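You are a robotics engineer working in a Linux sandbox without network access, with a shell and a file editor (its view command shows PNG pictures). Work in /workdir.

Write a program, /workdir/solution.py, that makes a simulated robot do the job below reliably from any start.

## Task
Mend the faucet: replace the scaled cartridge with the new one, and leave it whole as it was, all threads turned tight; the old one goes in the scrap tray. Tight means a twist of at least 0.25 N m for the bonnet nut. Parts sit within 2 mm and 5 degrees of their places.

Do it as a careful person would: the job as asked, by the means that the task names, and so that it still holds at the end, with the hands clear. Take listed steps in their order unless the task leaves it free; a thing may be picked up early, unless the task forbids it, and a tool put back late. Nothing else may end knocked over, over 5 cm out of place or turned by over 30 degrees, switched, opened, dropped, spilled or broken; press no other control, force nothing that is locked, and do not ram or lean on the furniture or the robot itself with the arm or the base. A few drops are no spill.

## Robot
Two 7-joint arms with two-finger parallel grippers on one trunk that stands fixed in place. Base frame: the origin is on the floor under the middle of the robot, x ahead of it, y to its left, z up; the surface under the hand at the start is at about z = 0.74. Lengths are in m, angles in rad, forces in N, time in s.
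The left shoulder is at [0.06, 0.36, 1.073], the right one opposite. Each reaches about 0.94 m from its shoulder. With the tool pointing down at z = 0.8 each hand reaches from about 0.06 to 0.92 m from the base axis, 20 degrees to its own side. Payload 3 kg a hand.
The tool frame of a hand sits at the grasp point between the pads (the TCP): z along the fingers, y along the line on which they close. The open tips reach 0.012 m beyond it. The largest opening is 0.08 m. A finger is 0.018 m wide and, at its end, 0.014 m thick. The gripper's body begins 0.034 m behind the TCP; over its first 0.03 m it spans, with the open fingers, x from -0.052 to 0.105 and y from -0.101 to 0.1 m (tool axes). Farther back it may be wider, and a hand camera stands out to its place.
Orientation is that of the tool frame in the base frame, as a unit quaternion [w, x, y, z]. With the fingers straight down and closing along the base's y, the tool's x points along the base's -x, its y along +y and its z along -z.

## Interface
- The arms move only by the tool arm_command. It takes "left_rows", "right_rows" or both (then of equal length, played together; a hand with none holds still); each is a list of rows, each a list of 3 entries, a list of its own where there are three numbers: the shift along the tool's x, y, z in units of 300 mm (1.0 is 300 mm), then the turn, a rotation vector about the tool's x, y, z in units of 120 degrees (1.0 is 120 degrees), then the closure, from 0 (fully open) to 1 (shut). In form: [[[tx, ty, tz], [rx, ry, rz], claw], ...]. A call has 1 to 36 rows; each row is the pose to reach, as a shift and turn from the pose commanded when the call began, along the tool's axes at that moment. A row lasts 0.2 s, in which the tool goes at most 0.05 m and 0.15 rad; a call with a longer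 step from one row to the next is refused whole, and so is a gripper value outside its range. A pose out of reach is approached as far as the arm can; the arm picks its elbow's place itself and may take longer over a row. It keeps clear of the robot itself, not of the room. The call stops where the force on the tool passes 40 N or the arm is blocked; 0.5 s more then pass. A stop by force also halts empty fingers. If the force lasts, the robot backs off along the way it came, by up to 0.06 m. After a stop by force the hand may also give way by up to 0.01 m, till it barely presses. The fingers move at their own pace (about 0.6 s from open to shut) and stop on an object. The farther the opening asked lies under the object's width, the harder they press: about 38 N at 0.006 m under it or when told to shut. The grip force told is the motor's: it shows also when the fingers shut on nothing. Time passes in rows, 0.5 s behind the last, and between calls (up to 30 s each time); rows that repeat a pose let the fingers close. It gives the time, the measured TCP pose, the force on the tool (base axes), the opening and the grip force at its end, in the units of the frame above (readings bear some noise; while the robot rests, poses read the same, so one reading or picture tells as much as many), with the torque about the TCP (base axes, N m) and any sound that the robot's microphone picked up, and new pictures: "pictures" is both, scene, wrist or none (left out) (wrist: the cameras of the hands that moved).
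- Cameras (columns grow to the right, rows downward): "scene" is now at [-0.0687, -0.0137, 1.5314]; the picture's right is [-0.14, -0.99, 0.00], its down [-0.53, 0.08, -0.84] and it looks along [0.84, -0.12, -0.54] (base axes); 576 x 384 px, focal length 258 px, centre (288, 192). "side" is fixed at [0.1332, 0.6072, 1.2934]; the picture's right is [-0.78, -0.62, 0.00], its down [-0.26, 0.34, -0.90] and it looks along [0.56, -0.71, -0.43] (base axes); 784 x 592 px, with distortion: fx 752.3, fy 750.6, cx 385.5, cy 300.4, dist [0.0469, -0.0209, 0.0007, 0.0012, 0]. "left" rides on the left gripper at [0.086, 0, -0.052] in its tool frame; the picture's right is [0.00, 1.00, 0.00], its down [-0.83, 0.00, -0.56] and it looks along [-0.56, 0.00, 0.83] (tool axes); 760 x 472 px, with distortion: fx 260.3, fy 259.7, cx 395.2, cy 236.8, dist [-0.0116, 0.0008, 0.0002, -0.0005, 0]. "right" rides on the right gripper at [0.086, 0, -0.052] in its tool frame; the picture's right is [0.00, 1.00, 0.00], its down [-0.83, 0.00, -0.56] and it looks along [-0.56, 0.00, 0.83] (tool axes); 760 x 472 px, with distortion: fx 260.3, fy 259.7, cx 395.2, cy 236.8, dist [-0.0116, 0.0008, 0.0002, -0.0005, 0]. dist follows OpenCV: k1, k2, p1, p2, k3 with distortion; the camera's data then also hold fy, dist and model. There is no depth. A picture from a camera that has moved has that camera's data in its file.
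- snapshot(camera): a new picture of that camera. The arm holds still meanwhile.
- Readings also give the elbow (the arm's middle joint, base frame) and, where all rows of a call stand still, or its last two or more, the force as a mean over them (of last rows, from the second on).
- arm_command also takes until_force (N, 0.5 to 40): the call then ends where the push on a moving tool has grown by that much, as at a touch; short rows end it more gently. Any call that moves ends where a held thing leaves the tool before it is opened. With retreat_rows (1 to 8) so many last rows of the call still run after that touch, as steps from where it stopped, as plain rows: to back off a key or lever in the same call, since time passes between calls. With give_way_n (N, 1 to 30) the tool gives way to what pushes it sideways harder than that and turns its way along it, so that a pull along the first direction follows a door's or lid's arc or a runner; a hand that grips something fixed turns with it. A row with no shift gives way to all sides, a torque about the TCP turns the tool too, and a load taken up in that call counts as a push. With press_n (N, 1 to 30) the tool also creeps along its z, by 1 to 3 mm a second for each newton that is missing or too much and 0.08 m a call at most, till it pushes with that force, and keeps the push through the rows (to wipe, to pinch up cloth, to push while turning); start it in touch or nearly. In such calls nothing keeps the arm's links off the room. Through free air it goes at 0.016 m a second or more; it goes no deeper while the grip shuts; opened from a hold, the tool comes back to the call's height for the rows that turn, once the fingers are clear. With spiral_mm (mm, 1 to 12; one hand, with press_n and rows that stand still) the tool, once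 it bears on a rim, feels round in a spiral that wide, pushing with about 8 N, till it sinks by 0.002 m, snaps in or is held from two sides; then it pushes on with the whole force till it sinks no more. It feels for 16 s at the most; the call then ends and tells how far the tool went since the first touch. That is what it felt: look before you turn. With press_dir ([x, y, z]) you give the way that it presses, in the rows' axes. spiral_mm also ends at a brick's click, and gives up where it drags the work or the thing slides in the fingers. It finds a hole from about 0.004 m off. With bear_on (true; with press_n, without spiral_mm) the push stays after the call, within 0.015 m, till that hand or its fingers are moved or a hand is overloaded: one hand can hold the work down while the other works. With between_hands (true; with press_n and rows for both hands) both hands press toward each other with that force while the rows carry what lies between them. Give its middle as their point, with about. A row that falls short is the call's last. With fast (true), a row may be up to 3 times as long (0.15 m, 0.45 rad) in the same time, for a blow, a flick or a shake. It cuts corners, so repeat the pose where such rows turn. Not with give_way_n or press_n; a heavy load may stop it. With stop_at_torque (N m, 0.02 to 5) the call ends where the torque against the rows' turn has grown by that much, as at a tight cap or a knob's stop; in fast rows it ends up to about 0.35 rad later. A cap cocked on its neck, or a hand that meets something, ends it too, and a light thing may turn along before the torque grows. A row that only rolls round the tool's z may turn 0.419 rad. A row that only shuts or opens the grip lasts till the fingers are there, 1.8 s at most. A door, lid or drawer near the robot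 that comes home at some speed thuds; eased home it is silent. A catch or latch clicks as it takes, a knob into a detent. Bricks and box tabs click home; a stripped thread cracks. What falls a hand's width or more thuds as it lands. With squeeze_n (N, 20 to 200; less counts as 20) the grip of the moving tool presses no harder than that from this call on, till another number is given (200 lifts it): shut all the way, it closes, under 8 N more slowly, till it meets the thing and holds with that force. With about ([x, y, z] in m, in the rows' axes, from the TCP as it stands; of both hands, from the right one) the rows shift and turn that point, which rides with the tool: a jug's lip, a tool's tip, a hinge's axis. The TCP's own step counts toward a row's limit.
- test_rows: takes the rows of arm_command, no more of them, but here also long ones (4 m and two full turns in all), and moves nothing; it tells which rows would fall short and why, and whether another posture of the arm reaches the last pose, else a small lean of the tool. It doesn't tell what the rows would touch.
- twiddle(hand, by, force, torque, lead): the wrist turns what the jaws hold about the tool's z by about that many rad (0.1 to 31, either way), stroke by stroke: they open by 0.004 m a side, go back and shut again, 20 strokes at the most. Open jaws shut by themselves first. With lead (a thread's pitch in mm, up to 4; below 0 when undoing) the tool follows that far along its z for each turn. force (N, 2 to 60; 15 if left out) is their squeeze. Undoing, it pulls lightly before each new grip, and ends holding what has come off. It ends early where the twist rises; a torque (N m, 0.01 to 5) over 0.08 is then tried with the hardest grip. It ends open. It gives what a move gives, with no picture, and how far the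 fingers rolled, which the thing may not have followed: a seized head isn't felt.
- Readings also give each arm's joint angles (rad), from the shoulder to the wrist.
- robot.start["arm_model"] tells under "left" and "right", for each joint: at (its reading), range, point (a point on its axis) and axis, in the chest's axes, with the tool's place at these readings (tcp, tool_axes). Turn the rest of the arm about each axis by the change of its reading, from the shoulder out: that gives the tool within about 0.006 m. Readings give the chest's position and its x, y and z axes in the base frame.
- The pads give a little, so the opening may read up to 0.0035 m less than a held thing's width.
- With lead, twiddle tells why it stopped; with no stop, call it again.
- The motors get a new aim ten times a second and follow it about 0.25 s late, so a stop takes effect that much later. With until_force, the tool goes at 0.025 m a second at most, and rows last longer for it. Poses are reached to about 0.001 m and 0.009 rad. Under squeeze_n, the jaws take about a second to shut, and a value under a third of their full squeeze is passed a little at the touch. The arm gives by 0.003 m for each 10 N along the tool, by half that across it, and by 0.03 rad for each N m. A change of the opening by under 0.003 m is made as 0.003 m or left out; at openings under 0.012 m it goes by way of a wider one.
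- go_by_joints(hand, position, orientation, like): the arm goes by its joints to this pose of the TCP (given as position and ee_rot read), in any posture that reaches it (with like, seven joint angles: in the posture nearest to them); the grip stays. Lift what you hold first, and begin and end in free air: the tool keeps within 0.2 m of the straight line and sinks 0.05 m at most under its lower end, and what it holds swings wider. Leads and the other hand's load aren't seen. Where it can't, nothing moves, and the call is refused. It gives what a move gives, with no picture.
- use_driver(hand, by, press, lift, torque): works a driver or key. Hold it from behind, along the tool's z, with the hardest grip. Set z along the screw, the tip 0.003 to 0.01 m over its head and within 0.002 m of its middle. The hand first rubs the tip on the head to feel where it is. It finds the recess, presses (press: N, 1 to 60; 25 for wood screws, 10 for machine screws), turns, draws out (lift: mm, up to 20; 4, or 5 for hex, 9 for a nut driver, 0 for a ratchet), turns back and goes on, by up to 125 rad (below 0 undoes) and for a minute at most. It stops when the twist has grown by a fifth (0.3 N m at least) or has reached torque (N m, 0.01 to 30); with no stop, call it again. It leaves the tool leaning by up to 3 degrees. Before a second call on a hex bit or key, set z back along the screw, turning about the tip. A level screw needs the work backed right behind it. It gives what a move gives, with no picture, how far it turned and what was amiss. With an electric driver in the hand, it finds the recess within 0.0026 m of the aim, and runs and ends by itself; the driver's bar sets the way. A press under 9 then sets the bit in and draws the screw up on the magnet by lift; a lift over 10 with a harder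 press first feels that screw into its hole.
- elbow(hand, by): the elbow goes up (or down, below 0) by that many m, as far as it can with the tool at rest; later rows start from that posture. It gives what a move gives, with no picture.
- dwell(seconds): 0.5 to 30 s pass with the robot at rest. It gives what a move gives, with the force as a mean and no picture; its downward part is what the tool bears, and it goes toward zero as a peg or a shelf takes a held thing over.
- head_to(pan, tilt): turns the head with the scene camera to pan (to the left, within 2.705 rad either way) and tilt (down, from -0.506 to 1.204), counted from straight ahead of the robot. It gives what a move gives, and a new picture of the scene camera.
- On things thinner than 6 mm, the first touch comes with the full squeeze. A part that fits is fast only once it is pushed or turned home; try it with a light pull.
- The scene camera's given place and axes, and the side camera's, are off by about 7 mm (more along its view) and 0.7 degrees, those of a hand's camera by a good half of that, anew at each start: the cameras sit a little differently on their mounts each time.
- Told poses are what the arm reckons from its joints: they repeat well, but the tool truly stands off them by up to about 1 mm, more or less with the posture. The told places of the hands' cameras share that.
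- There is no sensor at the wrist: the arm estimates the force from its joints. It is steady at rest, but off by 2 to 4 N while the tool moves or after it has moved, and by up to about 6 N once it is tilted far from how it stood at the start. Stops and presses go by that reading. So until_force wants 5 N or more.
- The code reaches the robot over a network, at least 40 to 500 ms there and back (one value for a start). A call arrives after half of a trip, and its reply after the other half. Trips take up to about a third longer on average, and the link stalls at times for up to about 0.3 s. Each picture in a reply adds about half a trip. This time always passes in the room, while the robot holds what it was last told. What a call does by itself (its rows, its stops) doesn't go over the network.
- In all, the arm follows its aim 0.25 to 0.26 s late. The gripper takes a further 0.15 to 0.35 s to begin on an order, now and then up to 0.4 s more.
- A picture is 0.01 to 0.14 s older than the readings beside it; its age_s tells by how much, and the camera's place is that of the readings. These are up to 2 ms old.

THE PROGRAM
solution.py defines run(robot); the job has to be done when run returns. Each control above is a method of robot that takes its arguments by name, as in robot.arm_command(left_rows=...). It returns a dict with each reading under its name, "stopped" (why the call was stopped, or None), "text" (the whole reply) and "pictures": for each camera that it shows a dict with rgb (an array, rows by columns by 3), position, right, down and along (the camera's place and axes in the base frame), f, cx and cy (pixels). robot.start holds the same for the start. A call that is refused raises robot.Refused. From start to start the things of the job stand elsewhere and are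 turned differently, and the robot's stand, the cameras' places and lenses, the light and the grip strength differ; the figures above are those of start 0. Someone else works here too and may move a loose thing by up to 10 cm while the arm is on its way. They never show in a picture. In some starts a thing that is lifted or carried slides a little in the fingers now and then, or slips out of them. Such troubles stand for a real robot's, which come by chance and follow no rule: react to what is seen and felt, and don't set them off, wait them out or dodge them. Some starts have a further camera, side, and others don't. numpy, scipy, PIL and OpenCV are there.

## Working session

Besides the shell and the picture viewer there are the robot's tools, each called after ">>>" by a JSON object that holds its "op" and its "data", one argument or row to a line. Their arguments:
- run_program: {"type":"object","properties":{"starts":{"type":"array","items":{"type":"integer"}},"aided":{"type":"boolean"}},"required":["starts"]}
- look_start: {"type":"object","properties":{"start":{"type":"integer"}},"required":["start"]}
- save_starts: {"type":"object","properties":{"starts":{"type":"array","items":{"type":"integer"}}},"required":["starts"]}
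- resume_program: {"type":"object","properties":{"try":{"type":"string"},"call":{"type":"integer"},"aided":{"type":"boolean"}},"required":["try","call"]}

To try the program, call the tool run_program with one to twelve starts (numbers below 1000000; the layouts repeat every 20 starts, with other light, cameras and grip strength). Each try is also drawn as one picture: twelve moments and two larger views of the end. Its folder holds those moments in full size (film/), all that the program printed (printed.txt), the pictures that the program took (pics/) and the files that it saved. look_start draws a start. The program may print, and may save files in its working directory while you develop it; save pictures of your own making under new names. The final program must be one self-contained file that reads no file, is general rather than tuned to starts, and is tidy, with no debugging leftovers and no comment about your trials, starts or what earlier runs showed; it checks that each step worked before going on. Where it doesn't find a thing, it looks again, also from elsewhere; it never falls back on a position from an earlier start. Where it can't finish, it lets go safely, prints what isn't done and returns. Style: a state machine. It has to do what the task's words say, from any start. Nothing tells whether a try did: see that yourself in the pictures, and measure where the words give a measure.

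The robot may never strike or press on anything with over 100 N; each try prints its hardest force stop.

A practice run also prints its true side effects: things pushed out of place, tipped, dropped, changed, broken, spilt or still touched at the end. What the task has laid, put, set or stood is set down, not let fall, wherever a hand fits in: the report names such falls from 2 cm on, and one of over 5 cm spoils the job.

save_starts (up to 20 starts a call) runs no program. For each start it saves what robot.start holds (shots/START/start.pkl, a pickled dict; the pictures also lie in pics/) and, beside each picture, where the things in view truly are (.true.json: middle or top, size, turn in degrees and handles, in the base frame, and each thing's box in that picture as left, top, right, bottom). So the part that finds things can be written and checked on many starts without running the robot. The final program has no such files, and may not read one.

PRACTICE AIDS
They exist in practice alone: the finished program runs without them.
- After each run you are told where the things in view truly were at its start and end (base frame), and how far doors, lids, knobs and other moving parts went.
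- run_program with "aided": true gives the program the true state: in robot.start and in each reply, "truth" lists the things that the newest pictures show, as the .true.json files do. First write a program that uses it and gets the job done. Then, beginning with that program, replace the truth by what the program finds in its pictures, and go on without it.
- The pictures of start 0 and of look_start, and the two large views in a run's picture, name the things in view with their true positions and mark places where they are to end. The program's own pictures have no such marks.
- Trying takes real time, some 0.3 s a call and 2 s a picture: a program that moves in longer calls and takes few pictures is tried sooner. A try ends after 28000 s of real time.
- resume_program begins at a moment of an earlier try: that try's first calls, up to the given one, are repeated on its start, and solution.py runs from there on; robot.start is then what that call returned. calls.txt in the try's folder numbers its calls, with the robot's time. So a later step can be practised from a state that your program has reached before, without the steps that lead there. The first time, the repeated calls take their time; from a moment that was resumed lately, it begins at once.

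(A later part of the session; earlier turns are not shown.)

```bash
cd /workdir && ls -la . src dv ex && wc -l src/*.py && cat src/a_shapes.py
```

```text
.:
total 100
drwxr-xr-x 11 agent agent  4096 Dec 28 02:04 .
drwxr-xr-x 22 root  root   4096 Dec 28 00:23 ..
drwxr-xr-x  2 agent agent  4096 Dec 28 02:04 __pycache__
-rwxr-xr-x  1 agent agent   267 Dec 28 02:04 build.sh
-rw-r--r--  1 agent agent  3901 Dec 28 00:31 devlib.py
-rw-r--r--  1 agent agent   899 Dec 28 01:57 dl.py
drwxr-xr-x  2 agent agent  4096 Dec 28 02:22 dv
drwxr-xr-x  2 agent agent  4096 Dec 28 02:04 ex
-rwxr-xr-x  1 agent agent    63 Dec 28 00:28 mk.sh
-rw-r--r--  1 agent agent   794 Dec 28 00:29 mont.py
drwxr-xr-x  2 agent agent  4096 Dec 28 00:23 pics
drwxr-xr-x 38 agent agent  4096 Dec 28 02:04 runs
drwxr-xr-x 22 agent agent  4096 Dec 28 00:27 shots
-rw-r--r--  1 agent agent 26813 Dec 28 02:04 solution.py
drwxr-xr-x  2 agent agent  4096 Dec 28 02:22 src
drwxr-xr-x  3 agent agent  4096 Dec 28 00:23 start0
drwxr-xr-x  2 agent agent  4096 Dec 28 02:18 v

dv:
total 76
drwxr-xr-x  2 agent agent 4096 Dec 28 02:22 .
drwxr-xr-x 11 agent agent 4096 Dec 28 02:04 ..
-rw-r--r--  1 agent agent 2047 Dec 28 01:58 cal.pkl
-rw-r--r--  1 agent agent 1797 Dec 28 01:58 cal0.py
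-rw-r--r--  1 agent agent 1327 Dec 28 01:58 cal1.py
-rw-r--r--  1 agent agent 1346 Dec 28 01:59 cal2.py
-rw-r--r--  1 agent agent 1846 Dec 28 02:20 col.py
-rw-r--r--  1 agent agent  992 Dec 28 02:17 data.py
-rw-r--r--  1 agent agent 3014 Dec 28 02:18 dims.py
-rw-r--r--  1 agent agent 2070 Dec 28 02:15 fing.py
-rw-r--r--  1 agent agent 1220 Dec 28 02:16 fing2.py
-rw-r--r--  1 agent agent 1904 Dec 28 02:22 lib.py
-rw-r--r--  1 agent agent 2446 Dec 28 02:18 mounts.pkl
-rw-r--r--  1 agent agent  524 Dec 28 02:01 o1.py
-rw-r--r--  1 agent agent  573 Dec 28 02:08 o2.py
-rw-r--r--  1 agent agent 1026 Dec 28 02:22 s1.py
-rw-r--r--  1 agent agent 1760 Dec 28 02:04 spy.py
-rw-r--r--  1 agent agent  384 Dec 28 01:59 t1.py
-rw-r--r--  1 agent agent  796 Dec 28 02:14 t2.py

ex:
total 80
drwxr-xr-x  2 agent agent 4096 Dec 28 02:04 .
drwxr-xr-x 11 agent agent 4096 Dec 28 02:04 ..
-rw-r--r--  1 agent agent 6574 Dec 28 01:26 base.py
-rw-r--r--  1 agent agent  941 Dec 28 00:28 e1.py
-rw-r--r--  1 agent agent 1342 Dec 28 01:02 e10.py
-rw-r--r--  1 agent agent  224 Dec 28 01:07 e11.py
-rw-r--r--  1 agent agent 1330 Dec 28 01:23 e12.py
-rw-r--r--  1 agent agent  985 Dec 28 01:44 e13.py
-rw-r--r--  1 agent agent 1095 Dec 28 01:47 e14.py
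-rw-r--r--  1 agent agent  913 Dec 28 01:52 e15.py
-rw-r--r--  1 agent agent  902 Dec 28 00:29 e2.py
-rw-r--r--  1 agent agent  431 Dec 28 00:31 e3.py
-rw-r--r--  1 agent agent  813 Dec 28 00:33 e4.py
-rw-r--r--  1 agent agent  285 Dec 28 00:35 e5.py
-rw-r--r--  1 agent agent  848 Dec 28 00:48 e6.py
-rw-r--r--  1 agent agent 1042 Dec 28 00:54 e7.py
-rw-r--r--  1 agent agent  715 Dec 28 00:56 e8.py
-rw-r--r--  1 agent agent  267 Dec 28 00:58 e9.py
-rw-r--r--  1 agent agent 1127 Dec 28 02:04 f1.py

src:
total 56
drwxr-xr-x  2 agent agent  4096 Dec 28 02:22 .
drwxr-xr-x 11 agent agent  4096 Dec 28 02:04 ..
-rw-r--r--  1 agent agent 10022 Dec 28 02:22 a_shapes.py
-rw-r--r--  1 agent agent  3134 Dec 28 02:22 b_models.py
-rw-r--r--  1 agent agent 11561 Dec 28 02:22 c_vision.py
-rw-r--r--  1 agent agent 10896 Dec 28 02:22 d_scene.py
-rw-r--r--  1 agent agent  4671 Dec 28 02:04 e_arm.py
  259 src/a_shapes.py
   56 src/b_models.py
  220 src/c_vision.py
  200 src/d_scene.py
  109 src/e_arm.py
  844 total
"""Mend the faucet: strip it, swap the cartridge and build it up again.

Both hand cameras are first calibrated on the coloured dot of the handle.  Every part is then
found by fitting the outline of a small solid model to the pictures: on the table, on the faucet
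and in the fingers.  A state machine works through the job and checks each step.
"""
import copy
import functools
import math

import cv2
import numpy as np
from scipy.optimize import least_squares
from scipy.spatial.transform import Rotation

MM = 0.001
X, Y, UP = np.eye(3)


# ---------------------------------------------------------------------------------------------
# Poses and solids
# ---------------------------------------------------------------------------------------------

def turn(vector):
    """Rotation matrix of a rotation vector."""
    return Rotation.from_rotvec(vector).as_matrix()


def turn_vector(matrix):
    return Rotation.from_matrix(matrix).as_rotvec()


def wrap(angle, period=2 * math.pi):
    return (angle + period / 2) % period - period / 2


def unit(vectors):
    return vectors / (np.linalg.norm(vectors, axis=-1, keepdims=True) + 1e-12)


def heading(angle):
    return np.array([math.cos(angle), math.sin(angle), 0.0])


class Pose:
    """A rigid frame: position p and axes R."""

    def __init__(self, p=(0, 0, 0), R=None):
        self.p = np.array(p, float)
        self.R = np.eye(3) if R is None else np.array(R, float)

    def __matmul__(self, other):
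        return Pose(self.p + self.R @ other.p, self.R @ other.R)

    def inverse(self):
        return Pose(-self.p @ self.R, self.R.T)

    def to_world(self, points):
        return points @ self.R.T + self.p

    def to_local(self, points):
        return (points - self.p) @ self.R

    def shifted(self, shift):
        return Pose(self.p + shift, self.R)

    def turned(self, vector, about=None):
        about = self.p if about is None else about
        return Pose(about + turn(vector) @ (self.p - about), turn(vector) @ self.R)

    @property
    def yaw(self):
        return math.atan2(self.R[1, 0], self.R[0, 0])

    @property
    def tilt(self):
        return math.acos(np.clip(self.R[2, 2], -1, 1))


def upright(p, yaw=0.0):
    return Pose(p, turn(yaw * UP))


def crossing(points, eye, low, high):
    """Between which shares of its way each line from a point to the eye runs within a box."""
    way = eye - points + 1e-12
    a, b = (low - points) / way, (high - points) / way
    return np.maximum(np.minimum(a, b).max(1), 0), np.minimum(np.maximum(a, b).min(1), 1)


class Lathe:
    """A solid of revolution about z.  The profile and the visible rings are (radius, z) in mm."""

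    def __init__(self, profile, rings=(), colour=None):
        self.r, self.z = np.array(profile, float).T * MM
        self.rings = np.array(rings, float).reshape(-1, 2) * MM
        self.colour = colour
        rows = []
        for i in range(len(self.r) - 1):
            dr, dz = self.r[i + 1] - self.r[i], self.z[i + 1] - self.z[i]
            length = math.hypot(dr, dz)
            for s in np.linspace(0, 1, 2 + int(length / (2 * MM))):
                rows.append((self.r[i] + s * dr, self.z[i] + s * dz, dz / length, -dr / length))
        r, z, nr, nz = np.array(rows).T[:, :, None]
        angle = np.linspace(0, 2 * math.pi, 49)
        self.grid = np.stack(np.broadcast_arrays(r * np.cos(angle), r * np.sin(angle), z), -1)
        self.normal = np.stack(np.broadcast_arrays(nr * np.cos(angle), nr * np.sin(angle), nz), -1)

    def holds(self, points, margin=0.0):
        z = points[..., 2]
        radius = np.hypot(points[..., 0], points[..., 1])
        nearest = np.clip(self.z[self.r.argmax()], z - margin, z + margin) if margin > 0 else z
        return ((z > self.z[0] - margin) & (z < self.z[-1] + margin)
                & (radius < np.interp(nearest, self.z, self.r) + margin))

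    def hides(self, points, eye):
        corner = self.r.max() * (X + Y)
        enter, leave = crossing(points, eye, self.z[0] * UP - corner, self.z[-1] * UP + corner)
        shares = enter[:, None] + (leave - enter)[:, None] * np.linspace(0.03, 0.97, 14)
        rays = points[:, None] + shares[..., None] * (eye - points)[:, None]
        return (leave > enter) & self.holds(rays, -0.2 * MM).any(1)

    def skin(self):
        cap = [self.grid[end, :-1:4] * [share, share, 1] for end in (0, -1) for share in (0.6, 0.8)]
        return np.vstack([self.grid[::2, :-1:3].reshape(-1, 3), *cap])

    def edges(self, eye):
        """Points and tangents of the outline seen from eye, and of the rings."""
        facing = ((eye - self.grid) * self.normal).sum(-1)
        points, tangents = [], []
        for angle_step in (0, 1):
            a = np.s_[:, :-1] if angle_step else np.s_[:-1]
            b = np.s_[:, 1:] if angle_step else np.s_[1:]
            flips = facing[a] * facing[b] < 0
            share = (facing[a][flips] / (facing[a][flips] - facing[b][flips]))[:, None]
            point = self.grid[a][flips] * (1 - share) + self.grid[b][flips] * share
            normal = self.normal[a][flips] * (1 - share) + self.normal[b][flips] * share
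            points.append(point)
            tangents.append(np.cross(normal, eye - point))
        for r, z in self.rings:
            angle = np.linspace(0, 2 * math.pi, max(20, int(r / (0.35 * MM))), endpoint=False)
            points.append(np.c_[r * np.cos(angle), r * np.sin(angle), 0 * angle + z])
            tangents.append(np.c_[-np.sin(angle), np.cos(angle), 0 * angle])
        return np.vstack(points), unit(np.vstack(tangents))


class Box:
    """A box between two corners (mm), turned about its middle by a rotation vector."""

    def __init__(self, low, high, lean=(0, 0, 0), colour=None, step=2.5):
        low, high = np.array(low) * MM, np.array(high) * MM
        self.pose, self.half = Pose((low + high) / 2, turn(lean)), (high - low) / 2
        self.colour, self.step = colour, step * MM
        points, tangents = [], []
        for axis in range(3):
            count = max(1, round(2 * self.half[axis] / self.step))
            along = np.outer(np.linspace(-1, 1, 2 * count + 1)[1::2], np.eye(3)[axis])
            for a in (-1, 1):
                for b in (-1, 1):
                    points.append((along + np.roll([0, a, b], axis)) * self.half)
                    tangents.append(np.tile(self.pose.R[:, axis], (count, 1)))
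        self.points, self.tangents = self.pose.to_world(np.vstack(points)), np.vstack(tangents)

    def holds(self, points, margin=0.0):
        return (np.abs(self.pose.to_local(points)) < self.half + margin).all(-1)

    def hides(self, points, eye):
        half = self.half - 0.2 * MM
        enter, leave = crossing(self.pose.to_local(points), self.pose.to_local(eye), -half, half)
        return leave > enter

    def skin(self):
        ticks = [np.linspace(-1, 1, 2 + int(h / self.step)) for h in self.half]
        grid = np.stack(np.meshgrid(*ticks), -1).reshape(-1, 3)
        return self.pose.to_world(grid[np.abs(grid).max(1) == 1] * self.half)

    def edges(self, eye):
        return self.points, self.tangents


class Wire:
    """Straight lines that show in a picture, given by their ends (mm)."""
    colour = None

    def __init__(self, lines):
        ends = np.array(lines, float) * MM
        shares = np.linspace(0.1, 0.9, 9)[:, None, None]
        self.points = (ends[:, 0] * (1 - shares) + ends[:, 1] * shares).reshape(-1, 3)
        self.tangents = np.tile(unit(ends[:, 1] - ends[:, 0]), (9, 1))

    def holds(self, points, margin=0.0):
        return np.zeros(len(points), bool)

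    def hides(self, points, eye):
        return np.zeros(len(points), bool)

    def skin(self):
        return self.points

    def edges(self, eye):
        return self.points, self.tangents


class Placed:
    """A solid set at a pose within its model."""

    def __init__(self, solid, pose):
        self.solid, self.pose, self.colour = solid, pose, solid.colour

    def holds(self, points, margin=0.0):
        return self.solid.holds(self.pose.to_local(points), margin)

    def hides(self, points, eye):
        return self.solid.hides(self.pose.to_local(points), self.pose.to_local(eye))

    def skin(self):
        return self.pose.to_world(self.solid.skin())

    def edges(self, eye):
        points, tangents = self.solid.edges(self.pose.to_local(eye))
        return self.pose.to_world(points), tangents @ self.pose.R.T


class Model:
    """A rigid thing made of solids."""

    def __init__(self, *solids):
        self.solids = solids
        self.skins = [s.skin() for s in solids]
        self.skin = np.vstack(self.skins)
        self.low, self.high = self.skin.min(0) - MM, self.skin.max(0) + MM
        self.middle = UP * (self.low + self.high) / 2

    def plus(self, other, pose):
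        return Model(*self.solids, *[Placed(s, pose) for s in other.solids])

    def holds(self, points, margin=0.0):
        near = ((points > self.low - margin) & (points < self.high + margin)).all(-1)
        if near.any():
            some = points[near]
            near[near] = np.any([s.holds(some, margin) for s in self.solids], axis=0)
        return near

    def hides(self, points, eye):
        """Which of the points (model frame) the model covers when seen from eye."""
        enter, leave = crossing(points, eye, self.low, self.high)
        hidden = leave > enter
        if hidden.any():
            some = points[hidden]
            hidden[hidden] = np.any([s.hides(some, eye) for s in self.solids], axis=0)
        return hidden

    def outline(self, eye):
        """Evenly spread visible edge points and their tangents, in the model frame."""
        points, tangents = map(np.vstack, zip(*[s.edges(eye) for s in self.solids]))
        cells = np.c_[np.round(points / (1.8 * MM)), np.abs(tangents[:, 2]) > 0.7]
        keep = np.unique(cells @ [1, 1e3, 1e6, 1e9], return_index=True)[1]
        keep = keep[~self.hides(points[keep], eye)]
        return points[keep], tangents[keep]
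```

```bash
cd /workdir && cat src/b_models.py src/c_vision.py
```

```text
def rod(start, end, radius):
    """A round bar between two points (mm)."""
    start, way = np.array(start, float), np.subtract(end, start)
    length = np.linalg.norm(way)
    axes = turn(unit(np.cross(UP, way)) * math.acos(way[2] / length))
    return Placed(Lathe([(radius, 0), (radius, length)]), Pose(start * MM, axes))


def cartridge(body, trim):
    return Model(Lathe([(17.5, 0), (17.5, 34)], [(17.5, 0), (17.5, 34)], body),
                 Lathe([(12.7, 34), (12.7, 46.3)], [(12.7, 34), (12.7, 46.3)], trim),
                 Box((-4.5, -4.5, 46.3), (4.5, 4.5, 65), colour=trim),
                 Box((16, -4.3, 10.8), (20.6, 4.3, 32.2), colour=trim))


# Each model stands on its origin; its x points along the lever, the spout or the rib.
HANDLE = Model(Lathe([(21, 0), (21, 19.9), (19.9, 21.4), (13.3, 25.4), (6, 26.2)], [(21, 0), (6, 26.2)], "chrome"),
               Box((15, -7, 18.7), (72, 7, 25.6), lean=(0, -0.205, 0), colour="chrome"))
DOME = Model(Lathe([(27.7, 0), (27.5, 28.2), (26.1, 34.1), (20.7, 38.5), (13.6, 39.4)],
                   [(27.7, 0), (13.6, 39.4)], "chrome"))
NUT = Model(Lathe([(24.4, 0), (24.2, 26.4)], [(24.4, 0), (24.2, 26.4), (13.1, 26.4)], "brass"))
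NEW = cartridge("blue", "white")
OLD = cartridge("brown", "brown")
BODY = Model(Box((-84.5, -59.3, 0), (84.5, 59.3, 21.5), step=6),
             Lathe([(32.6, 21.5), (32.6, 28), (27.3, 30.6), (27.3, 92)], [(32.6, 21.5), (27.3, 30.6), (27.3, 92)]),
             Lathe([(21.3, 92), (21.3, 107.2)], [(21.3, 92), (21.3, 107.2), (18.5, 107.2)], "brass"),
             rod((25, 0, 49.6), (72, 0, 58), 10.7), rod((72, 0, 58), (136, 0, 101), 10.7))
SPOUT_END = Model(Box((125, -12, 70), (186, 12, 115), step=6))
BOARD = Model(Box((-105, -130, 0), (105, 130, 12), step=8))
TRAY = Model(Box((-60, -80, 0), (60, 80, 4), step=8),
             *[Box((x - 2, -80, 0), (x + 2, 80, 30), step=8) for x in (-58, 58)],
             *[Box((-60, y - 2, 0), (60, y + 2, 30), step=8) for y in (-78, 78)])
LEAFLET = Model(Placed(Box((0, -210, 0), (40, 210, 282), step=12), Pose(R=turn(0.35 * Y))))


@functools.lru_cache(maxsize=None)
def gripper(width_mm):
    """The fingers and the hand's body in the tool frame."""
    fingers = []
    for side in (-1, 1):
        for x, near, far, top, bottom in ((9, 0, 14, -5, 12), (10, 8, 25, -16, -5), (11, 14, 36, -34, -16)):
            low, high = sorted(side * (width_mm / 2 + y) for y in (near, far))
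            fingers.append(Box((-x, low, top), (x, high, bottom), step=3))
    return Model(*fingers, Box((-32, -101, -100), (32, 101, -34), step=6),
                 Box((-52, -60, -230), (52, 60, -44), step=8))


CAMERA_BODY = Model(Box((50, -22, -110), (105, 22, -56), step=6))

# The edges of the open fingertips as the hand's own camera sees them, in the tool frame.
FINGERTIPS = Model(Wire([[np.multiply(end, (1, side, 1)) for end in line] for side in (-1, 1) for line in (
    ((-8.5, 48.55, -4.6), (9.95, 48.55, -4.6)), ((9.95, 48.55, -4.6), (9.95, 48.7, 9.4)),
    ((9.95, 53.95, -4.6), (9.95, 53.95, 9.4)), ((9.95, 41.5, 9.4), (9.95, 53.95, 9.4)),
    ((-8.5, 41.5, -4.6), (-8.5, 48.55, -4.6)))]))


# ---------------------------------------------------------------------------------------------
# Pictures
# ---------------------------------------------------------------------------------------------

def told_pose(picture):
    u, _, v = np.linalg.svd(np.array([picture["right"], picture["down"], picture["along"]]).T)
    return Pose(picture["position"], u @ v)


class Camera:
    """The lens of a picture, at a pose."""

    def __init__(self, picture, pose):
        self.pose = pose
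        self.focal = np.array([picture["f"], picture.get("fy", picture["f"])])
        self.centre = np.array([picture["cx"], picture["cy"]])
        self.dist = np.array(picture.get("dist", np.zeros(5)), float)

    def project(self, points):
        local = self.pose.to_local(points)
        depth = np.maximum(local[..., 2], 0.01)
        x, y = local[..., 0] / depth, local[..., 1] / depth
        k1, k2, p1, p2, k3 = self.dist
        r = np.minimum(x * x + y * y, 4.0)
        gain = 1 + r * (k1 + r * (k2 + r * k3))
        return np.stack([x * gain + 2 * p1 * x * y + p2 * (r + 2 * x * x),
                         y * gain + 2 * p2 * x * y + p1 * (r + 2 * y * y)], -1) * self.focal + self.centre

    def on_plane(self, pixels, z):
        """Where the rays through the pixels meet the level z; None unless they all do."""
        flat = ((pixels - self.centre) / self.focal).reshape(-1, 1, 2)
        rays = np.c_[cv2.undistortPoints(flat, np.eye(3), self.dist)[:, 0], np.ones(len(flat))] @ self.pose.R.T
        return self.pose.p + rays * (z - self.pose.p[2]) / rays[:, 2:] if rays[:, 2].max() < -0.05 else None


# What each colour is, in terms of red over green, blue over green and brightness.
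COLOURS = {
    "table": lambda r, b, light: (r < 1.03) & (b < 0.98) & (light > 25),
    "wood": lambda r, b, light: (r > 1.0) & (r < 1.35) & (b > 0.5) & (b < 0.8) & (light > 0.9 * np.median(light)),
    "red": lambda r, b, light: (r > 1.55) & (b > 0.72),
    "blue": lambda r, b, light: (b > 1.22) & (b > 1.3 * r),
    "brown": lambda r, b, light: (r > 1.17) & (b > 0.36) & (b < 0.85),
    "brass": lambda r, b, light: (r > 1.0) & (b < 0.48),
    "white": lambda r, b, light: (abs(r - 1.03) < 0.15) & (b > 0.8) & (b < 1.2) & (light > 0.8 * np.median(light)),
    "chrome": lambda r, b, light: (r > 0.7) & (r < 1.35) & (b > 0.52) & (b < 1.2),
    "shine": lambda r, b, light: (abs(r - 1.08) < 0.15) & (b > 0.8) & (b < 1.15) & (light > 1.3 * np.median(light)),
}


class View:
    """One picture, with its camera and the known things (model, pose) that may block the sight."""

    def __init__(self, picture, camera_pose, blockers=()):
        self.camera, self.blockers = Camera(picture, camera_pose), list(blockers)
        self.rgb = cv2.GaussianBlur(np.asarray(picture["rgb"], np.float32), (0, 0), 0.7)
        red, green, blue = np.moveaxis(self.rgb, -1, 0)
        self.tone = np.dstack([(red + green + blue) / 3 + 20, 1.5 * (red - green), 1.2 * (blue - green)])
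        self.limit = np.array(self.rgb.shape[1::-1]) - 3
        self.cache = {}

    def among(self, things):
        """The same view with further blockers."""
        other = copy.copy(self)
        other.blockers = self.blockers + list(things)
        return other

    def mask(self, colour):
        if colour not in self.cache:
            red, green, blue = np.moveaxis(self.rgb + 8, -1, 0)
            self.cache[colour] = np.uint8(COLOURS[colour](red / green, blue / green, green))
        return self.cache[colour]

    def blobs(self, colour, z, least, most, gap=3):
        """Patches of a colour whose area, taken to lie at the level z, is within bounds: (middle, rim)."""
        mask = cv2.morphologyEx(self.mask(colour), cv2.MORPH_OPEN, np.ones((2, 2), np.uint8))
        mask = cv2.morphologyEx(mask, cv2.MORPH_CLOSE, np.ones((gap, gap), np.uint8))
        found = []
        for contour in cv2.findContours(mask, cv2.RETR_LIST, cv2.CHAIN_APPROX_NONE)[0]:
            rim = self.camera.on_plane(contour[:, 0], z) if cv2.contourArea(contour, True) < -6 else None
            if rim is not None and least < cv2.contourArea(np.float32(rim[:, :2])) < most:
                found.append((rim.mean(0), rim))
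        return found

    def share_of(self, colour, points):
        """Which share of the points that show has a colour; None if hardly any shows."""
        pixels = np.round(self.camera.project(points[self.shows(points)])).astype(int)
        return float(self.mask(colour)[pixels[:, 1], pixels[:, 0]].mean()) if len(pixels) > 4 else None

    def colour_match(self, model, pose):
        """How well (0 to 1) the model's solids show their colours."""
        eye, shares = pose.to_local(self.camera.pose.p), []
        for solid, skin in zip(model.solids, model.skins):
            if solid.colour:
                skin = skin[~model.hides(skin, eye)]
                inward = skin + 0.15 * (skin.mean(0) - skin) if len(skin) else skin
                shares.append((self.share_of(solid.colour, pose.to_world(inward)), len(skin)))
        shares = [(share, count) for share, count in shares if share is not None]
        return float(np.average([s for s, _ in shares], weights=[c for _, c in shares])) if shares else 0.0

    def shows(self, points):
        """Which points lie in the picture and are not hidden by a blocker."""
        pixels = self.camera.project(points)
        seen = ((pixels > 2) & (pixels < self.limit)).all(-1)
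        seen &= self.camera.pose.to_local(points)[:, 2] > 0.02
        for model, pose in self.blockers:
            seen &= ~model.hides(pose.to_local(points), pose.to_local(self.camera.pose.p))
        return seen

    def outline(self, model, pose):
        """The model's visible edge points, their pixels and the edges' normals in the picture."""
        points, tangents = model.outline(pose.to_local(self.camera.pose.p))
        points, tangents = pose.to_world(points), tangents @ pose.R.T
        seen = self.shows(points)
        points, tangents = points[seen], tangents[seen]
        pixels = self.camera.project(points)
        along = unit(self.camera.project(points + 0.2 * MM * tangents) - pixels)
        return points, pixels, along[:, ::-1] * [1, -1]

    def edges_across(self, pixels, normals, reach):
        """Offsets along each normal, and the strength (0 to 1) of an edge at each of them."""
        offsets = np.arange(-reach - 1.5, reach + 1.6, 0.5)
        across = pixels[:, None] + offsets[:, None] * normals[:, None]
        along = (normals[:, ::-1] * [1, -1])[:, None]
        lines = [sample(self.tone, across + k * along) for k in (-2, -1, 0, 1, 2)]
        tone = np.mean(lines, axis=0)
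        slope = np.linalg.norm(tone[:, 4:] - tone[:, :-4], axis=-1)
        skew = np.linalg.norm(lines[3] - lines[1], axis=-1)[:, 3:-3]
        peak = slope[:, 1:-1]
        strength = peak ** 2 / (peak ** 2 + 2 * skew ** 2 + (0.08 * tone[:, 3:-3, 0]) ** 2)
        return offsets[3:-3], strength * ((peak >= slope[:, 2:]) & (peak >= slope[:, :-2]))

    def support(self, model, pose):
        """For each visible point of the model's outline, how well (0 to 1) it lies on an edge."""
        _, pixels, normals = self.outline(model, pose)
        if len(pixels) < 25:
            return np.zeros(1)
        offsets, strength = self.edges_across(pixels, normals, 2)
        return (strength * np.exp(-offsets ** 2 / 2)).max(1)

    def match(self, model, pose):
        return float(self.support(model, pose).mean())

    def sweep(self, model, pose, shifts):
        """A rough match of the model's outline for each of many small shifts."""
        if "grain" not in self.cache:
            dx, dy = (cv2.Sobel(self.tone, cv2.CV_32F, *order, scale=1 / 8) for order in ((1, 0), (0, 1)))
            xx, yy, xy = (cv2.GaussianBlur(m.sum(2), (0, 0), 0.8) for m in (dx * dx, dy * dy, dx * dy))
            grain = np.dstack([xx - yy, 2 * xy]) / (xx + yy + (0.025 * self.tone[..., 0]) ** 2)[..., None]
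            self.cache["grain"] = cv2.GaussianBlur(grain, (0, 0), 0.8)
        points, _, normals = self.outline(model, pose)
        if len(points) < 25:
            return np.zeros(len(shifts))
        some = np.linspace(0, len(points) - 1, min(120, len(points))).astype(int)
        nx, ny = normals[some].T
        grain = sample(self.cache["grain"], self.camera.project(points[some] + shifts[:, None]))
        return (grain[..., 0] * (nx * nx - ny * ny) + grain[..., 1] * 2 * nx * ny).mean(1)


def lattice(spans, steps):
    """Shifts on a grid about zero; spans and steps in mm, one for each axis."""
    ticks = [np.arange(-(span // step), span // step + 1) * step for span, step in zip(spans, steps)]
    return np.stack(np.meshgrid(*ticks), -1).reshape(-1, 3) * MM


def sample(image, pixels):
    return cv2.remap(image, pixels.astype(np.float32), None, cv2.INTER_LINEAR, borderMode=cv2.BORDER_REPLICATE)


def fit(model, guess, views, shift, twist, axes=np.eye(3), reach=8):
    """Pull a model's outline onto the edges of the views.

    shift (mm) and twist (degrees) tell, along and about the given axes, how far off the guess may be;
    reach is how many pixels away edges are looked for.
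    """
    spread = np.r_[np.multiply(shift, MM), np.radians(twist)]
    pose, total = guess, np.zeros(6)
    for span in (reach, reach, max(3, reach // 2), 3):
        centre, levers, strengths = pose.to_world(model.middle), [], []
        for view in views:
            points, pixels, normals = view.outline(model, pose)
            if len(points):
                gain = np.stack([((view.camera.project(points + 0.1 * MM * axis) - pixels) * normals).sum(1)
                                 for axis in np.eye(3)], -1) / (0.1 * MM)
                levers.append(np.c_[gain @ axes, np.cross(points - centre, gain) @ axes] * spread)
                offsets, strength = view.edges_across(pixels, normals, span)
                strengths.append(strength)
        if not levers:
            break
        lever, strength, step = np.vstack(levers), np.vstack(strengths), np.zeros(6)
        for width in np.geomspace(span / 2, max(0.7, span / 6), 8):
            belief = strength * np.exp(-0.5 * ((offsets - (lever @ step)[:, None]) / width) ** 2)
            belief /= 4 * (belief.sum(1, keepdims=True) + 0.3)
            step = np.linalg.solve(lever.T @ (belief.sum(1)[:, None] * lever) + np.eye(6),
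                                   lever.T @ (belief @ offsets) - total)
        total += step
        step *= spread
        pose = pose.turned(axes @ step[3:], centre).shifted(axes @ step[:3])
    return pose


def seek(model, guesses, view, shifts, keep=3, **freedom):
    """Try each guess at each shift, fit the likeliest few and give the best: (match, pose)."""
    rough = []
    for guess in guesses:
        scores = view.sweep(model, guess, shifts)
        rough.append((scores.max(), guess.shifted(shifts[scores.argmax()])))
    rough.sort(key=lambda entry: -entry[0])
    poses = [fit(model, pose, [view], reach=5, **freedom) for _, pose in rough[:keep]]
    return max(((view.match(model, pose), pose) for pose in poses), key=lambda entry: entry[0])


def calibrate(picture, told):
    """The true place of a hand's camera in the tool frame, from the open fingertips: (match, pose)."""
    ray = unit(-told.p)
    axes = np.c_[Y, np.cross(ray, Y), ray]
    match, pose = seek(FINGERTIPS, [Pose()], View(picture, told), lattice((10, 12, 26), (0.8, 0.8, 2)) @ axes.T,
                       shift=(2, 2, 3), twist=(0.3, 0.3, 0.3), axes=axes)
    return match, pose.inverse() @ told
```

```bash
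cd /workdir && cat src/d_scene.py src/e_arm.py
```

```text
# ---------------------------------------------------------------------------------------------
# What is known of the bench
# ---------------------------------------------------------------------------------------------

TABLE_GUESS = 0.74
SURE = 0.42           # an outline that matches at least this well is taken to be the thing


class Part:
    """A part of the faucet.  Its seat is its pose in the faucet's frame."""

    def __init__(self, name, model, colour, seat, grip_height, width, is_round=False):
        self.name, self.model, self.colour, self.seat = name, model, colour, seat
        self.grip_height, self.width, self.is_round = grip_height, width, is_round
        self.is_cartridge = colour in ("blue", "brown")
        self.seated, self.pose = True, None

    def rests(self):
        """The ways in which the part may lie or stand on a level top, with its middle over the origin."""
        eighths = np.arange(8) * math.pi / 4
        ways = [turn(a * UP) for a in (eighths[:1] if self.is_round else np.arange(24) * math.pi / 12)]
        tilts = (math.pi / 2, 1.15) if self.is_cartridge else (math.pi / 2, math.pi) if self.is_round else ()
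        for tilt in tilts:
            ways += [turn(a * UP) @ turn(tilt * Y) for a in np.arange(1 if tilt > 3 else 24) * math.pi / 12]
        poses = [Pose(-way @ self.model.middle, way) for way in ways]
        return [pose.shifted(-UP * pose.to_world(self.model.solids[0].skin())[:, 2].min()) for pose in poses]


class Scene:
    """Where the faucet, its parts and the things around it are."""

    def __init__(self):
        socket = upright(0.085 * UP, math.pi / 2)
        self.old = Part("scaled cartridge", OLD, "brown", socket, 0.060, 0.009)
        self.new = Part("new cartridge", NEW, "blue", socket, 0.060, 0.009)
        self.nut = Part("bonnet nut", NUT, "brass", upright(0.096 * UP), 0.024, 0.048, True)
        self.dome = Part("trim dome", DOME, "shine", upright(0.092 * UP), 0.028, 0.055, True)
        self.handle = Part("handle", HANDLE, "shine", upright(0.135 * UP), 0.013, 0.041)
        self.parts = [self.old, self.new, self.nut, self.dome, self.handle]
        self.new.seated = False
        self.faucet = self.tray = self.board = self.leaflet = None

    @property
    def table(self):
        return TABLE_GUESS if self.faucet is None else self.faucet.p[2]

    def assembly(self):
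        """The faucet with the parts that now sit on it."""
        model = BODY
        for part in self.parts:
            if part.seated:
                model = model.plus(part.model, part.seat)
        return model

    def things(self, *but):
        """All that is known to stand on the table, as (model, pose)."""
        known = [(BODY, self.faucet), (SPOUT_END, self.faucet), (TRAY, self.tray), (BOARD, self.board),
                 (LEAFLET, self.leaflet)] + [(part.model, part.pose) for part in self.parts if part not in but]
        return [(model, pose) for model, pose in known if pose is not None]

    def occupied(self, points, margin, *but):
        return np.any([model.holds(pose.to_local(points), margin) for model, pose in self.things(*but)], axis=0)

    def set_faucet(self, pose):
        """A slight lean of the fitted model is the camera's; what counts is the axis at the top."""
        top = 0.125 * UP
        self.faucet = upright(pose.to_world(top) - top, pose.yaw)
        for part in self.parts:
            if part.seated:
                part.pose = self.faucet @ part.seat

    def track_faucet(self, view, height_spread=0.3):
        """Bring the faucet's pose up to date from a view; False if it isn't seen near its last place."""
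        model = self.assembly()
        view = view.among((p.model, p.pose) for p in self.parts if not p.seated and p.pose is not None)
        freedom = dict(shift=(3, 3, height_spread), twist=(0.3, 0.3, 3))
        pose = fit(model, self.faucet, [view], **freedom)
        match = view.match(model, pose)
        if match < SURE:
            guesses = [self.faucet.turned(a * UP) for a in (-0.15, 0, 0.15)]
            match, pose = seek(model, guesses, view, lattice((30, 30, 0), (1.5, 1.5, 1)), **freedom)
        if match >= SURE:
            self.set_faucet(pose)
        return match >= SURE

    def find_faucet(self, view):
        """Look for the faucet wherever something shines."""
        model, spots = self.assembly(), []
        for middle, _ in view.blobs("shine", self.table + 0.11, 1e-5, 4e-3):
            if on_bench(middle) and all(np.linalg.norm(middle - spot) > 0.04 for spot in spots):
                spots.append(middle)
        column = Model(*[s for s in model.solids if not isinstance(s, Box)][:2],
                       *[Placed(p.model.solids[0], p.seat) for p in self.parts if p.seated])
        shifts = lattice((48, 48, 0), (2, 2, 1))
        rough = []
        for spot in spots:
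            guess = upright([spot[0], spot[1], self.table])
            scores = view.sweep(column, guess, shifts)
            rough.append((scores.max(), guess.p + shifts[scores.argmax()]))
        found = [seek(model, [upright(p, a) for a in np.arange(48) * math.pi / 24], view, lattice((6, 6, 0), (2, 2, 1)),
                      keep=2, shift=(4, 4, 5), twist=(0.3, 0.3, 5))
                 for _, p in sorted(rough, key=lambda entry: -entry[0])[:3]]
        match, pose = max(found, key=lambda entry: entry[0], default=(0, None))
        if match >= SURE:
            self.set_faucet(pose)
        return match >= SURE

    def find_flat(self, view, model, colour, z):
        """The pose of the tray or the board, from its patch of colour."""
        size = model.high[:2] - model.low[:2]
        for _, rim in view.blobs(colour, self.table + z, 0.6 * size.prod(), 1.7 * size.prod(), gap=7):
            centre, sides, angle = cv2.minAreaRect(np.float32(rim[:, :2]))
            if on_bench(centre) and (np.abs(np.sort(sides) - size) < 0.045).all():
                yaw = math.radians(angle + (90 if sides[0] > sides[1] else 0))
                guesses = [upright([*centre, self.table], yaw + a) for a in (-0.08, 0, 0.08)]
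                match, pose = seek(model, guesses, view.among([(BODY, self.faucet)]), lattice((24, 24, 0), (2, 2, 1)),
                                   keep=2, shift=(6, 6, 0.3), twist=(0.1, 0.1, 4))
                return pose if match > 0.3 else guesses[1]
        return None

    def find_leaflet(self, view):
        """The leaflet leans back from the line where its white meets the table."""
        bright = cv2.morphologyEx(view.mask("white") & view.mask("shine"), cv2.MORPH_OPEN, np.ones((3, 3), np.uint8))
        x, y = np.meshgrid(np.arange(0.55, 1.15, 0.004), np.arange(-0.75, 0.55, 0.01))
        floor = np.stack([x, y, 0 * x + self.table], -1)
        pixels = view.camera.project(floor)
        seen = view.among(self.things()[:2]).shows(floor.reshape(-1, 3)).reshape(x.shape)
        white, green = (sample(np.float32(mask), pixels) * seen for mask in (bright, view.mask("table") & ~bright))
        foot = floor[:, 3:-2][(green[:, :-5] > 0.5) & (green[:, 2:-3] > 0.5) & (white[:, 4:-1] + white[:, 5:] > 1.5)]
        best = np.zeros(0, int), 0.0
        for yaw in np.arange(-0.7, 0.7, 0.02):
            depth = foot @ heading(yaw)
            for line in np.abs(depth - depth[:, None]) < 0.004:
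                if line.sum() > len(best[0]):
                    best = np.flatnonzero(line), yaw
        if len(best[0]) < 15:
            return None
        guess = upright(np.median(foot[best[0]], axis=0), best[1])
        return seek(LEAFLET, [guess], view, lattice((6, 150, 0), (3, 2, 1)) @ guess.R.T,
                    shift=(5, 10, 0.3), twist=(0.1, 0.1, 2))[1]

    def survey(self, view):
        """Note the things that only stand by, as far as the view shows them."""
        self.tray = self.find_flat(view, TRAY, "red", 0.025) or self.tray
        self.board = self.find_flat(view, BOARD, "wood", 0.012) or self.board
        self.leaflet = self.find_leaflet(view) or self.leaflet

    def rating(self, part, view, pose):
        """How well a part at a pose explains the view, by outline and colour."""
        return view.match(part.model, pose) * min(1.0, 0.3 + view.colour_match(part.model, pose))

    def best_roll(self, part, views, pose, count=24):
        """Turn a cartridge about its axis till its rib and square stem fit the views."""
        def evidence(rolled):
            rib = Model(*part.model.solids[2:])
            total = 0.0
            for view in views:
                behind = view.among([(Model(*part.model.solids[:2]), rolled)])
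                total += (behind.support(rib, rolled) - 0.3).sum()
                if part is self.new:
                    skin = rolled.to_world(rib.skins[1] * [1, 0.6, 1])
                    total -= 20 * (behind.share_of("blue", skin) or 0.0)
            return total
        return max((pose @ upright((0, 0, 0), a) for a in np.arange(count) * 2 * math.pi / count), key=evidence)

    def track_part(self, part, views):
        """Refine the pose of a loose part in the views; False if the last view doesn't show it there."""
        views = [view.among(self.things(part)) for view in views]
        level = part.pose.tilt < 0.1
        lean = 0.5 if level else 6
        freedom = dict(shift=(4, 4, 4), twist=(lean, lean, 8))
        pose = seek(part.model, [part.pose], views[-1], lattice((8, 8, 12), (1, 1, 3)), **freedom)[1]
        if part.is_cartridge:
            pose = self.best_roll(part, views, pose)
        pose = fit(part.model, pose, views, reach=4, **freedom)
        if self.rating(part, views[-1], pose) < SURE:
            return False
        part.pose = upright(pose.to_world(part.model.middle) - part.model.middle, pose.yaw) if level else pose
        return True

    def candidates(self, part, view):
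        """Poses that a loose part may have in the view, the likeliest first: (rating, pose)."""
        view, spots, found = view.among(self.things(part)), [], []
        least = 1e-5 if part.colour == "shine" else 1.5e-4
        for middle, _ in view.blobs(part.colour, self.table + 0.025, least, 8e-3):
            free = on_bench(middle) and view.shows(middle[None] + 0.01 * UP)[0]
            if free and all(np.linalg.norm(middle - spot) > 0.02 for spot in spots):
                spots.append(middle)
        rests, shifts = part.rests(), lattice((24, 24, 0), (2, 2, 1))
        for spot in spots:
            guesses = [rest.shifted([spot[0], spot[1], self.table + 0.008]) for rest in rests]
            found.append(seek(part.model, guesses, view, shifts, keep=4, shift=(8, 8, 8), twist=(5, 5, 10))[1])
        found = [(self.rating(part, view, pose), pose) for pose in found]
        return sorted((entry for entry in found if entry[0] > 0.8 * SURE), key=lambda entry: -entry[0])


def on_bench(point):
    return 0.25 < point[0] < 1.0 and abs(point[1]) < 0.62


# ---------------------------------------------------------------------------------------------
# Arms
# ---------------------------------------------------------------------------------------------

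OPENING = 0.08
WRIST_MIDDLE, WRIST_SWING = -0.785, 2.6


class Trouble(Exception):
    """A step did not work out."""


def hand_pose(p, yaw=0.0, pitch=0.0, roll=0.0):
    """Fingers down.  At yaw 0 the camera is on the robot's side; pitch tips the fingers away from it."""
    return Pose(p, turn(yaw * UP) @ turn(-pitch * Y) @ turn(roll * X) @ np.diag([-1.0, 1.0, -1.0]))


def hand_yaw(pose):
    return math.atan2(-pose.R[0, 1], pose.R[1, 1])


class Hand:
    """One arm with its gripper and camera."""

    def __init__(self, robot, readings, name):
        self.robot, self.readings, self.name = robot, readings, name
        self.side = 1 if name == "left" else -1
        self.shoulder = np.array([0.06, 0.36 * self.side, 1.073])
        self.aim = self.pose
        self.closure = 0.0
        self.mount = np.zeros(7)

    def read(self, key):
        return self.readings[f"{self.name}_{key}"]

    @property
    def pose(self):
        w, x, y, z = self.read("ee_rot")
        return Pose(self.read("position"), Rotation.from_quat([x, y, z, w]).as_matrix())

    @property
    def width(self):
        return self.read("width")

    @property
    def wrist(self):
        return self.read("joint angles")[6]

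    def swing_to(self, goal):
        now, then = self.aim.p - self.shoulder, goal.p - self.shoulder
        return wrap(math.atan2(then[1], then[0]) - math.atan2(now[1], now[0]))

    def wrist_at(self, goal):
        """About how far from the middle of its range the last joint stands at a pose."""
        change = hand_yaw(goal) - hand_yaw(self.aim) - self.swing_to(goal)
        return wrap(self.wrist + self.side * change - WRIST_MIDDLE)

    def path(self, start, goal, step, angle_step, spin=None):
        """Poses along a straight line; the hand turns the way that its last joint allows."""
        if spin is None:
            spin = wrap(hand_yaw(goal) - hand_yaw(start))
            if abs(spin) > 0.3:
                spin += self.side * (self.wrist_at(goal) - self.wrist_at(start))
                spin -= wrap(hand_yaw(goal) - hand_yaw(start))
                spin += wrap(hand_yaw(goal) - hand_yaw(start) - spin)
        lean = turn_vector(start.R.T @ turn(-spin * UP) @ goal.R)
        count = math.ceil(max(np.linalg.norm(goal.p - start.p) / step,
                              (abs(spin) + np.linalg.norm(lean)) / angle_step, 1))
        return [Pose(start.p + s * (goal.p - start.p), turn(s * spin * UP) @ start.R @ turn(s * lean))
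                for s in np.arange(1, count + 1) / count]

    def rows(self, poses):
        steps = [self.aim.inverse() @ pose for pose in poses]
        return {f"{self.name}_rows": [[(s.p / 0.3).tolist(), (turn_vector(s.R) / math.radians(120)).tolist(),
                                       self.closure] for s in steps]}

    def play(self, poses, **options):
        """Run through poses; gives why the arm stopped early, or None."""
        while poses:
            count = 1
            while count < min(36, len(poses)) and np.trace(self.aim.R.T @ poses[count].R) > -0.7:
                count += 1
            reply = self.robot.arm_command(**self.rows(poses[:count]), **options)
            self.readings.update(reply)
            self.aim, poses = poses[count - 1], poses[count:]
            # The commanded pose isn't told: it is followed by reckoning and drawn toward the readings.
            shift, twist = self.pose.p - self.aim.p, turn_vector(self.pose.R @ self.aim.R.T)
            sure = not (reply["stopped"] or "press_n" in options)
            trust = 0.25 if sure and np.linalg.norm(shift) < 3 * MM and np.linalg.norm(twist) < 0.03 else 1.0
            self.aim = self.aim.turned(trust * twist).shifted(trust * shift)
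            if reply["stopped"]:
                return reply["stopped"]
        return None

    def move(self, goal, step=0.035, angle_step=0.13):
        """Go to a pose through free air."""
        stopped = self.play(self.path(self.aim, goal, step, angle_step))
        if stopped or np.linalg.norm(self.pose.p - goal.p) > 0.008:
            raise Trouble(f"the {self.name} arm did not arrive: {stopped or 'out of reach'}")

    def grip(self, width):
        self.closure = float(np.clip(1 - width / OPENING, 0, 1))
        self.play([self.aim] * 2)

    def look(self, blockers=()):
        told = self.robot.snapshot(camera=self.name)["pictures"][self.name]
        return View(told, self.mount, [(gripper(self.width), self.pose), *blockers])
```

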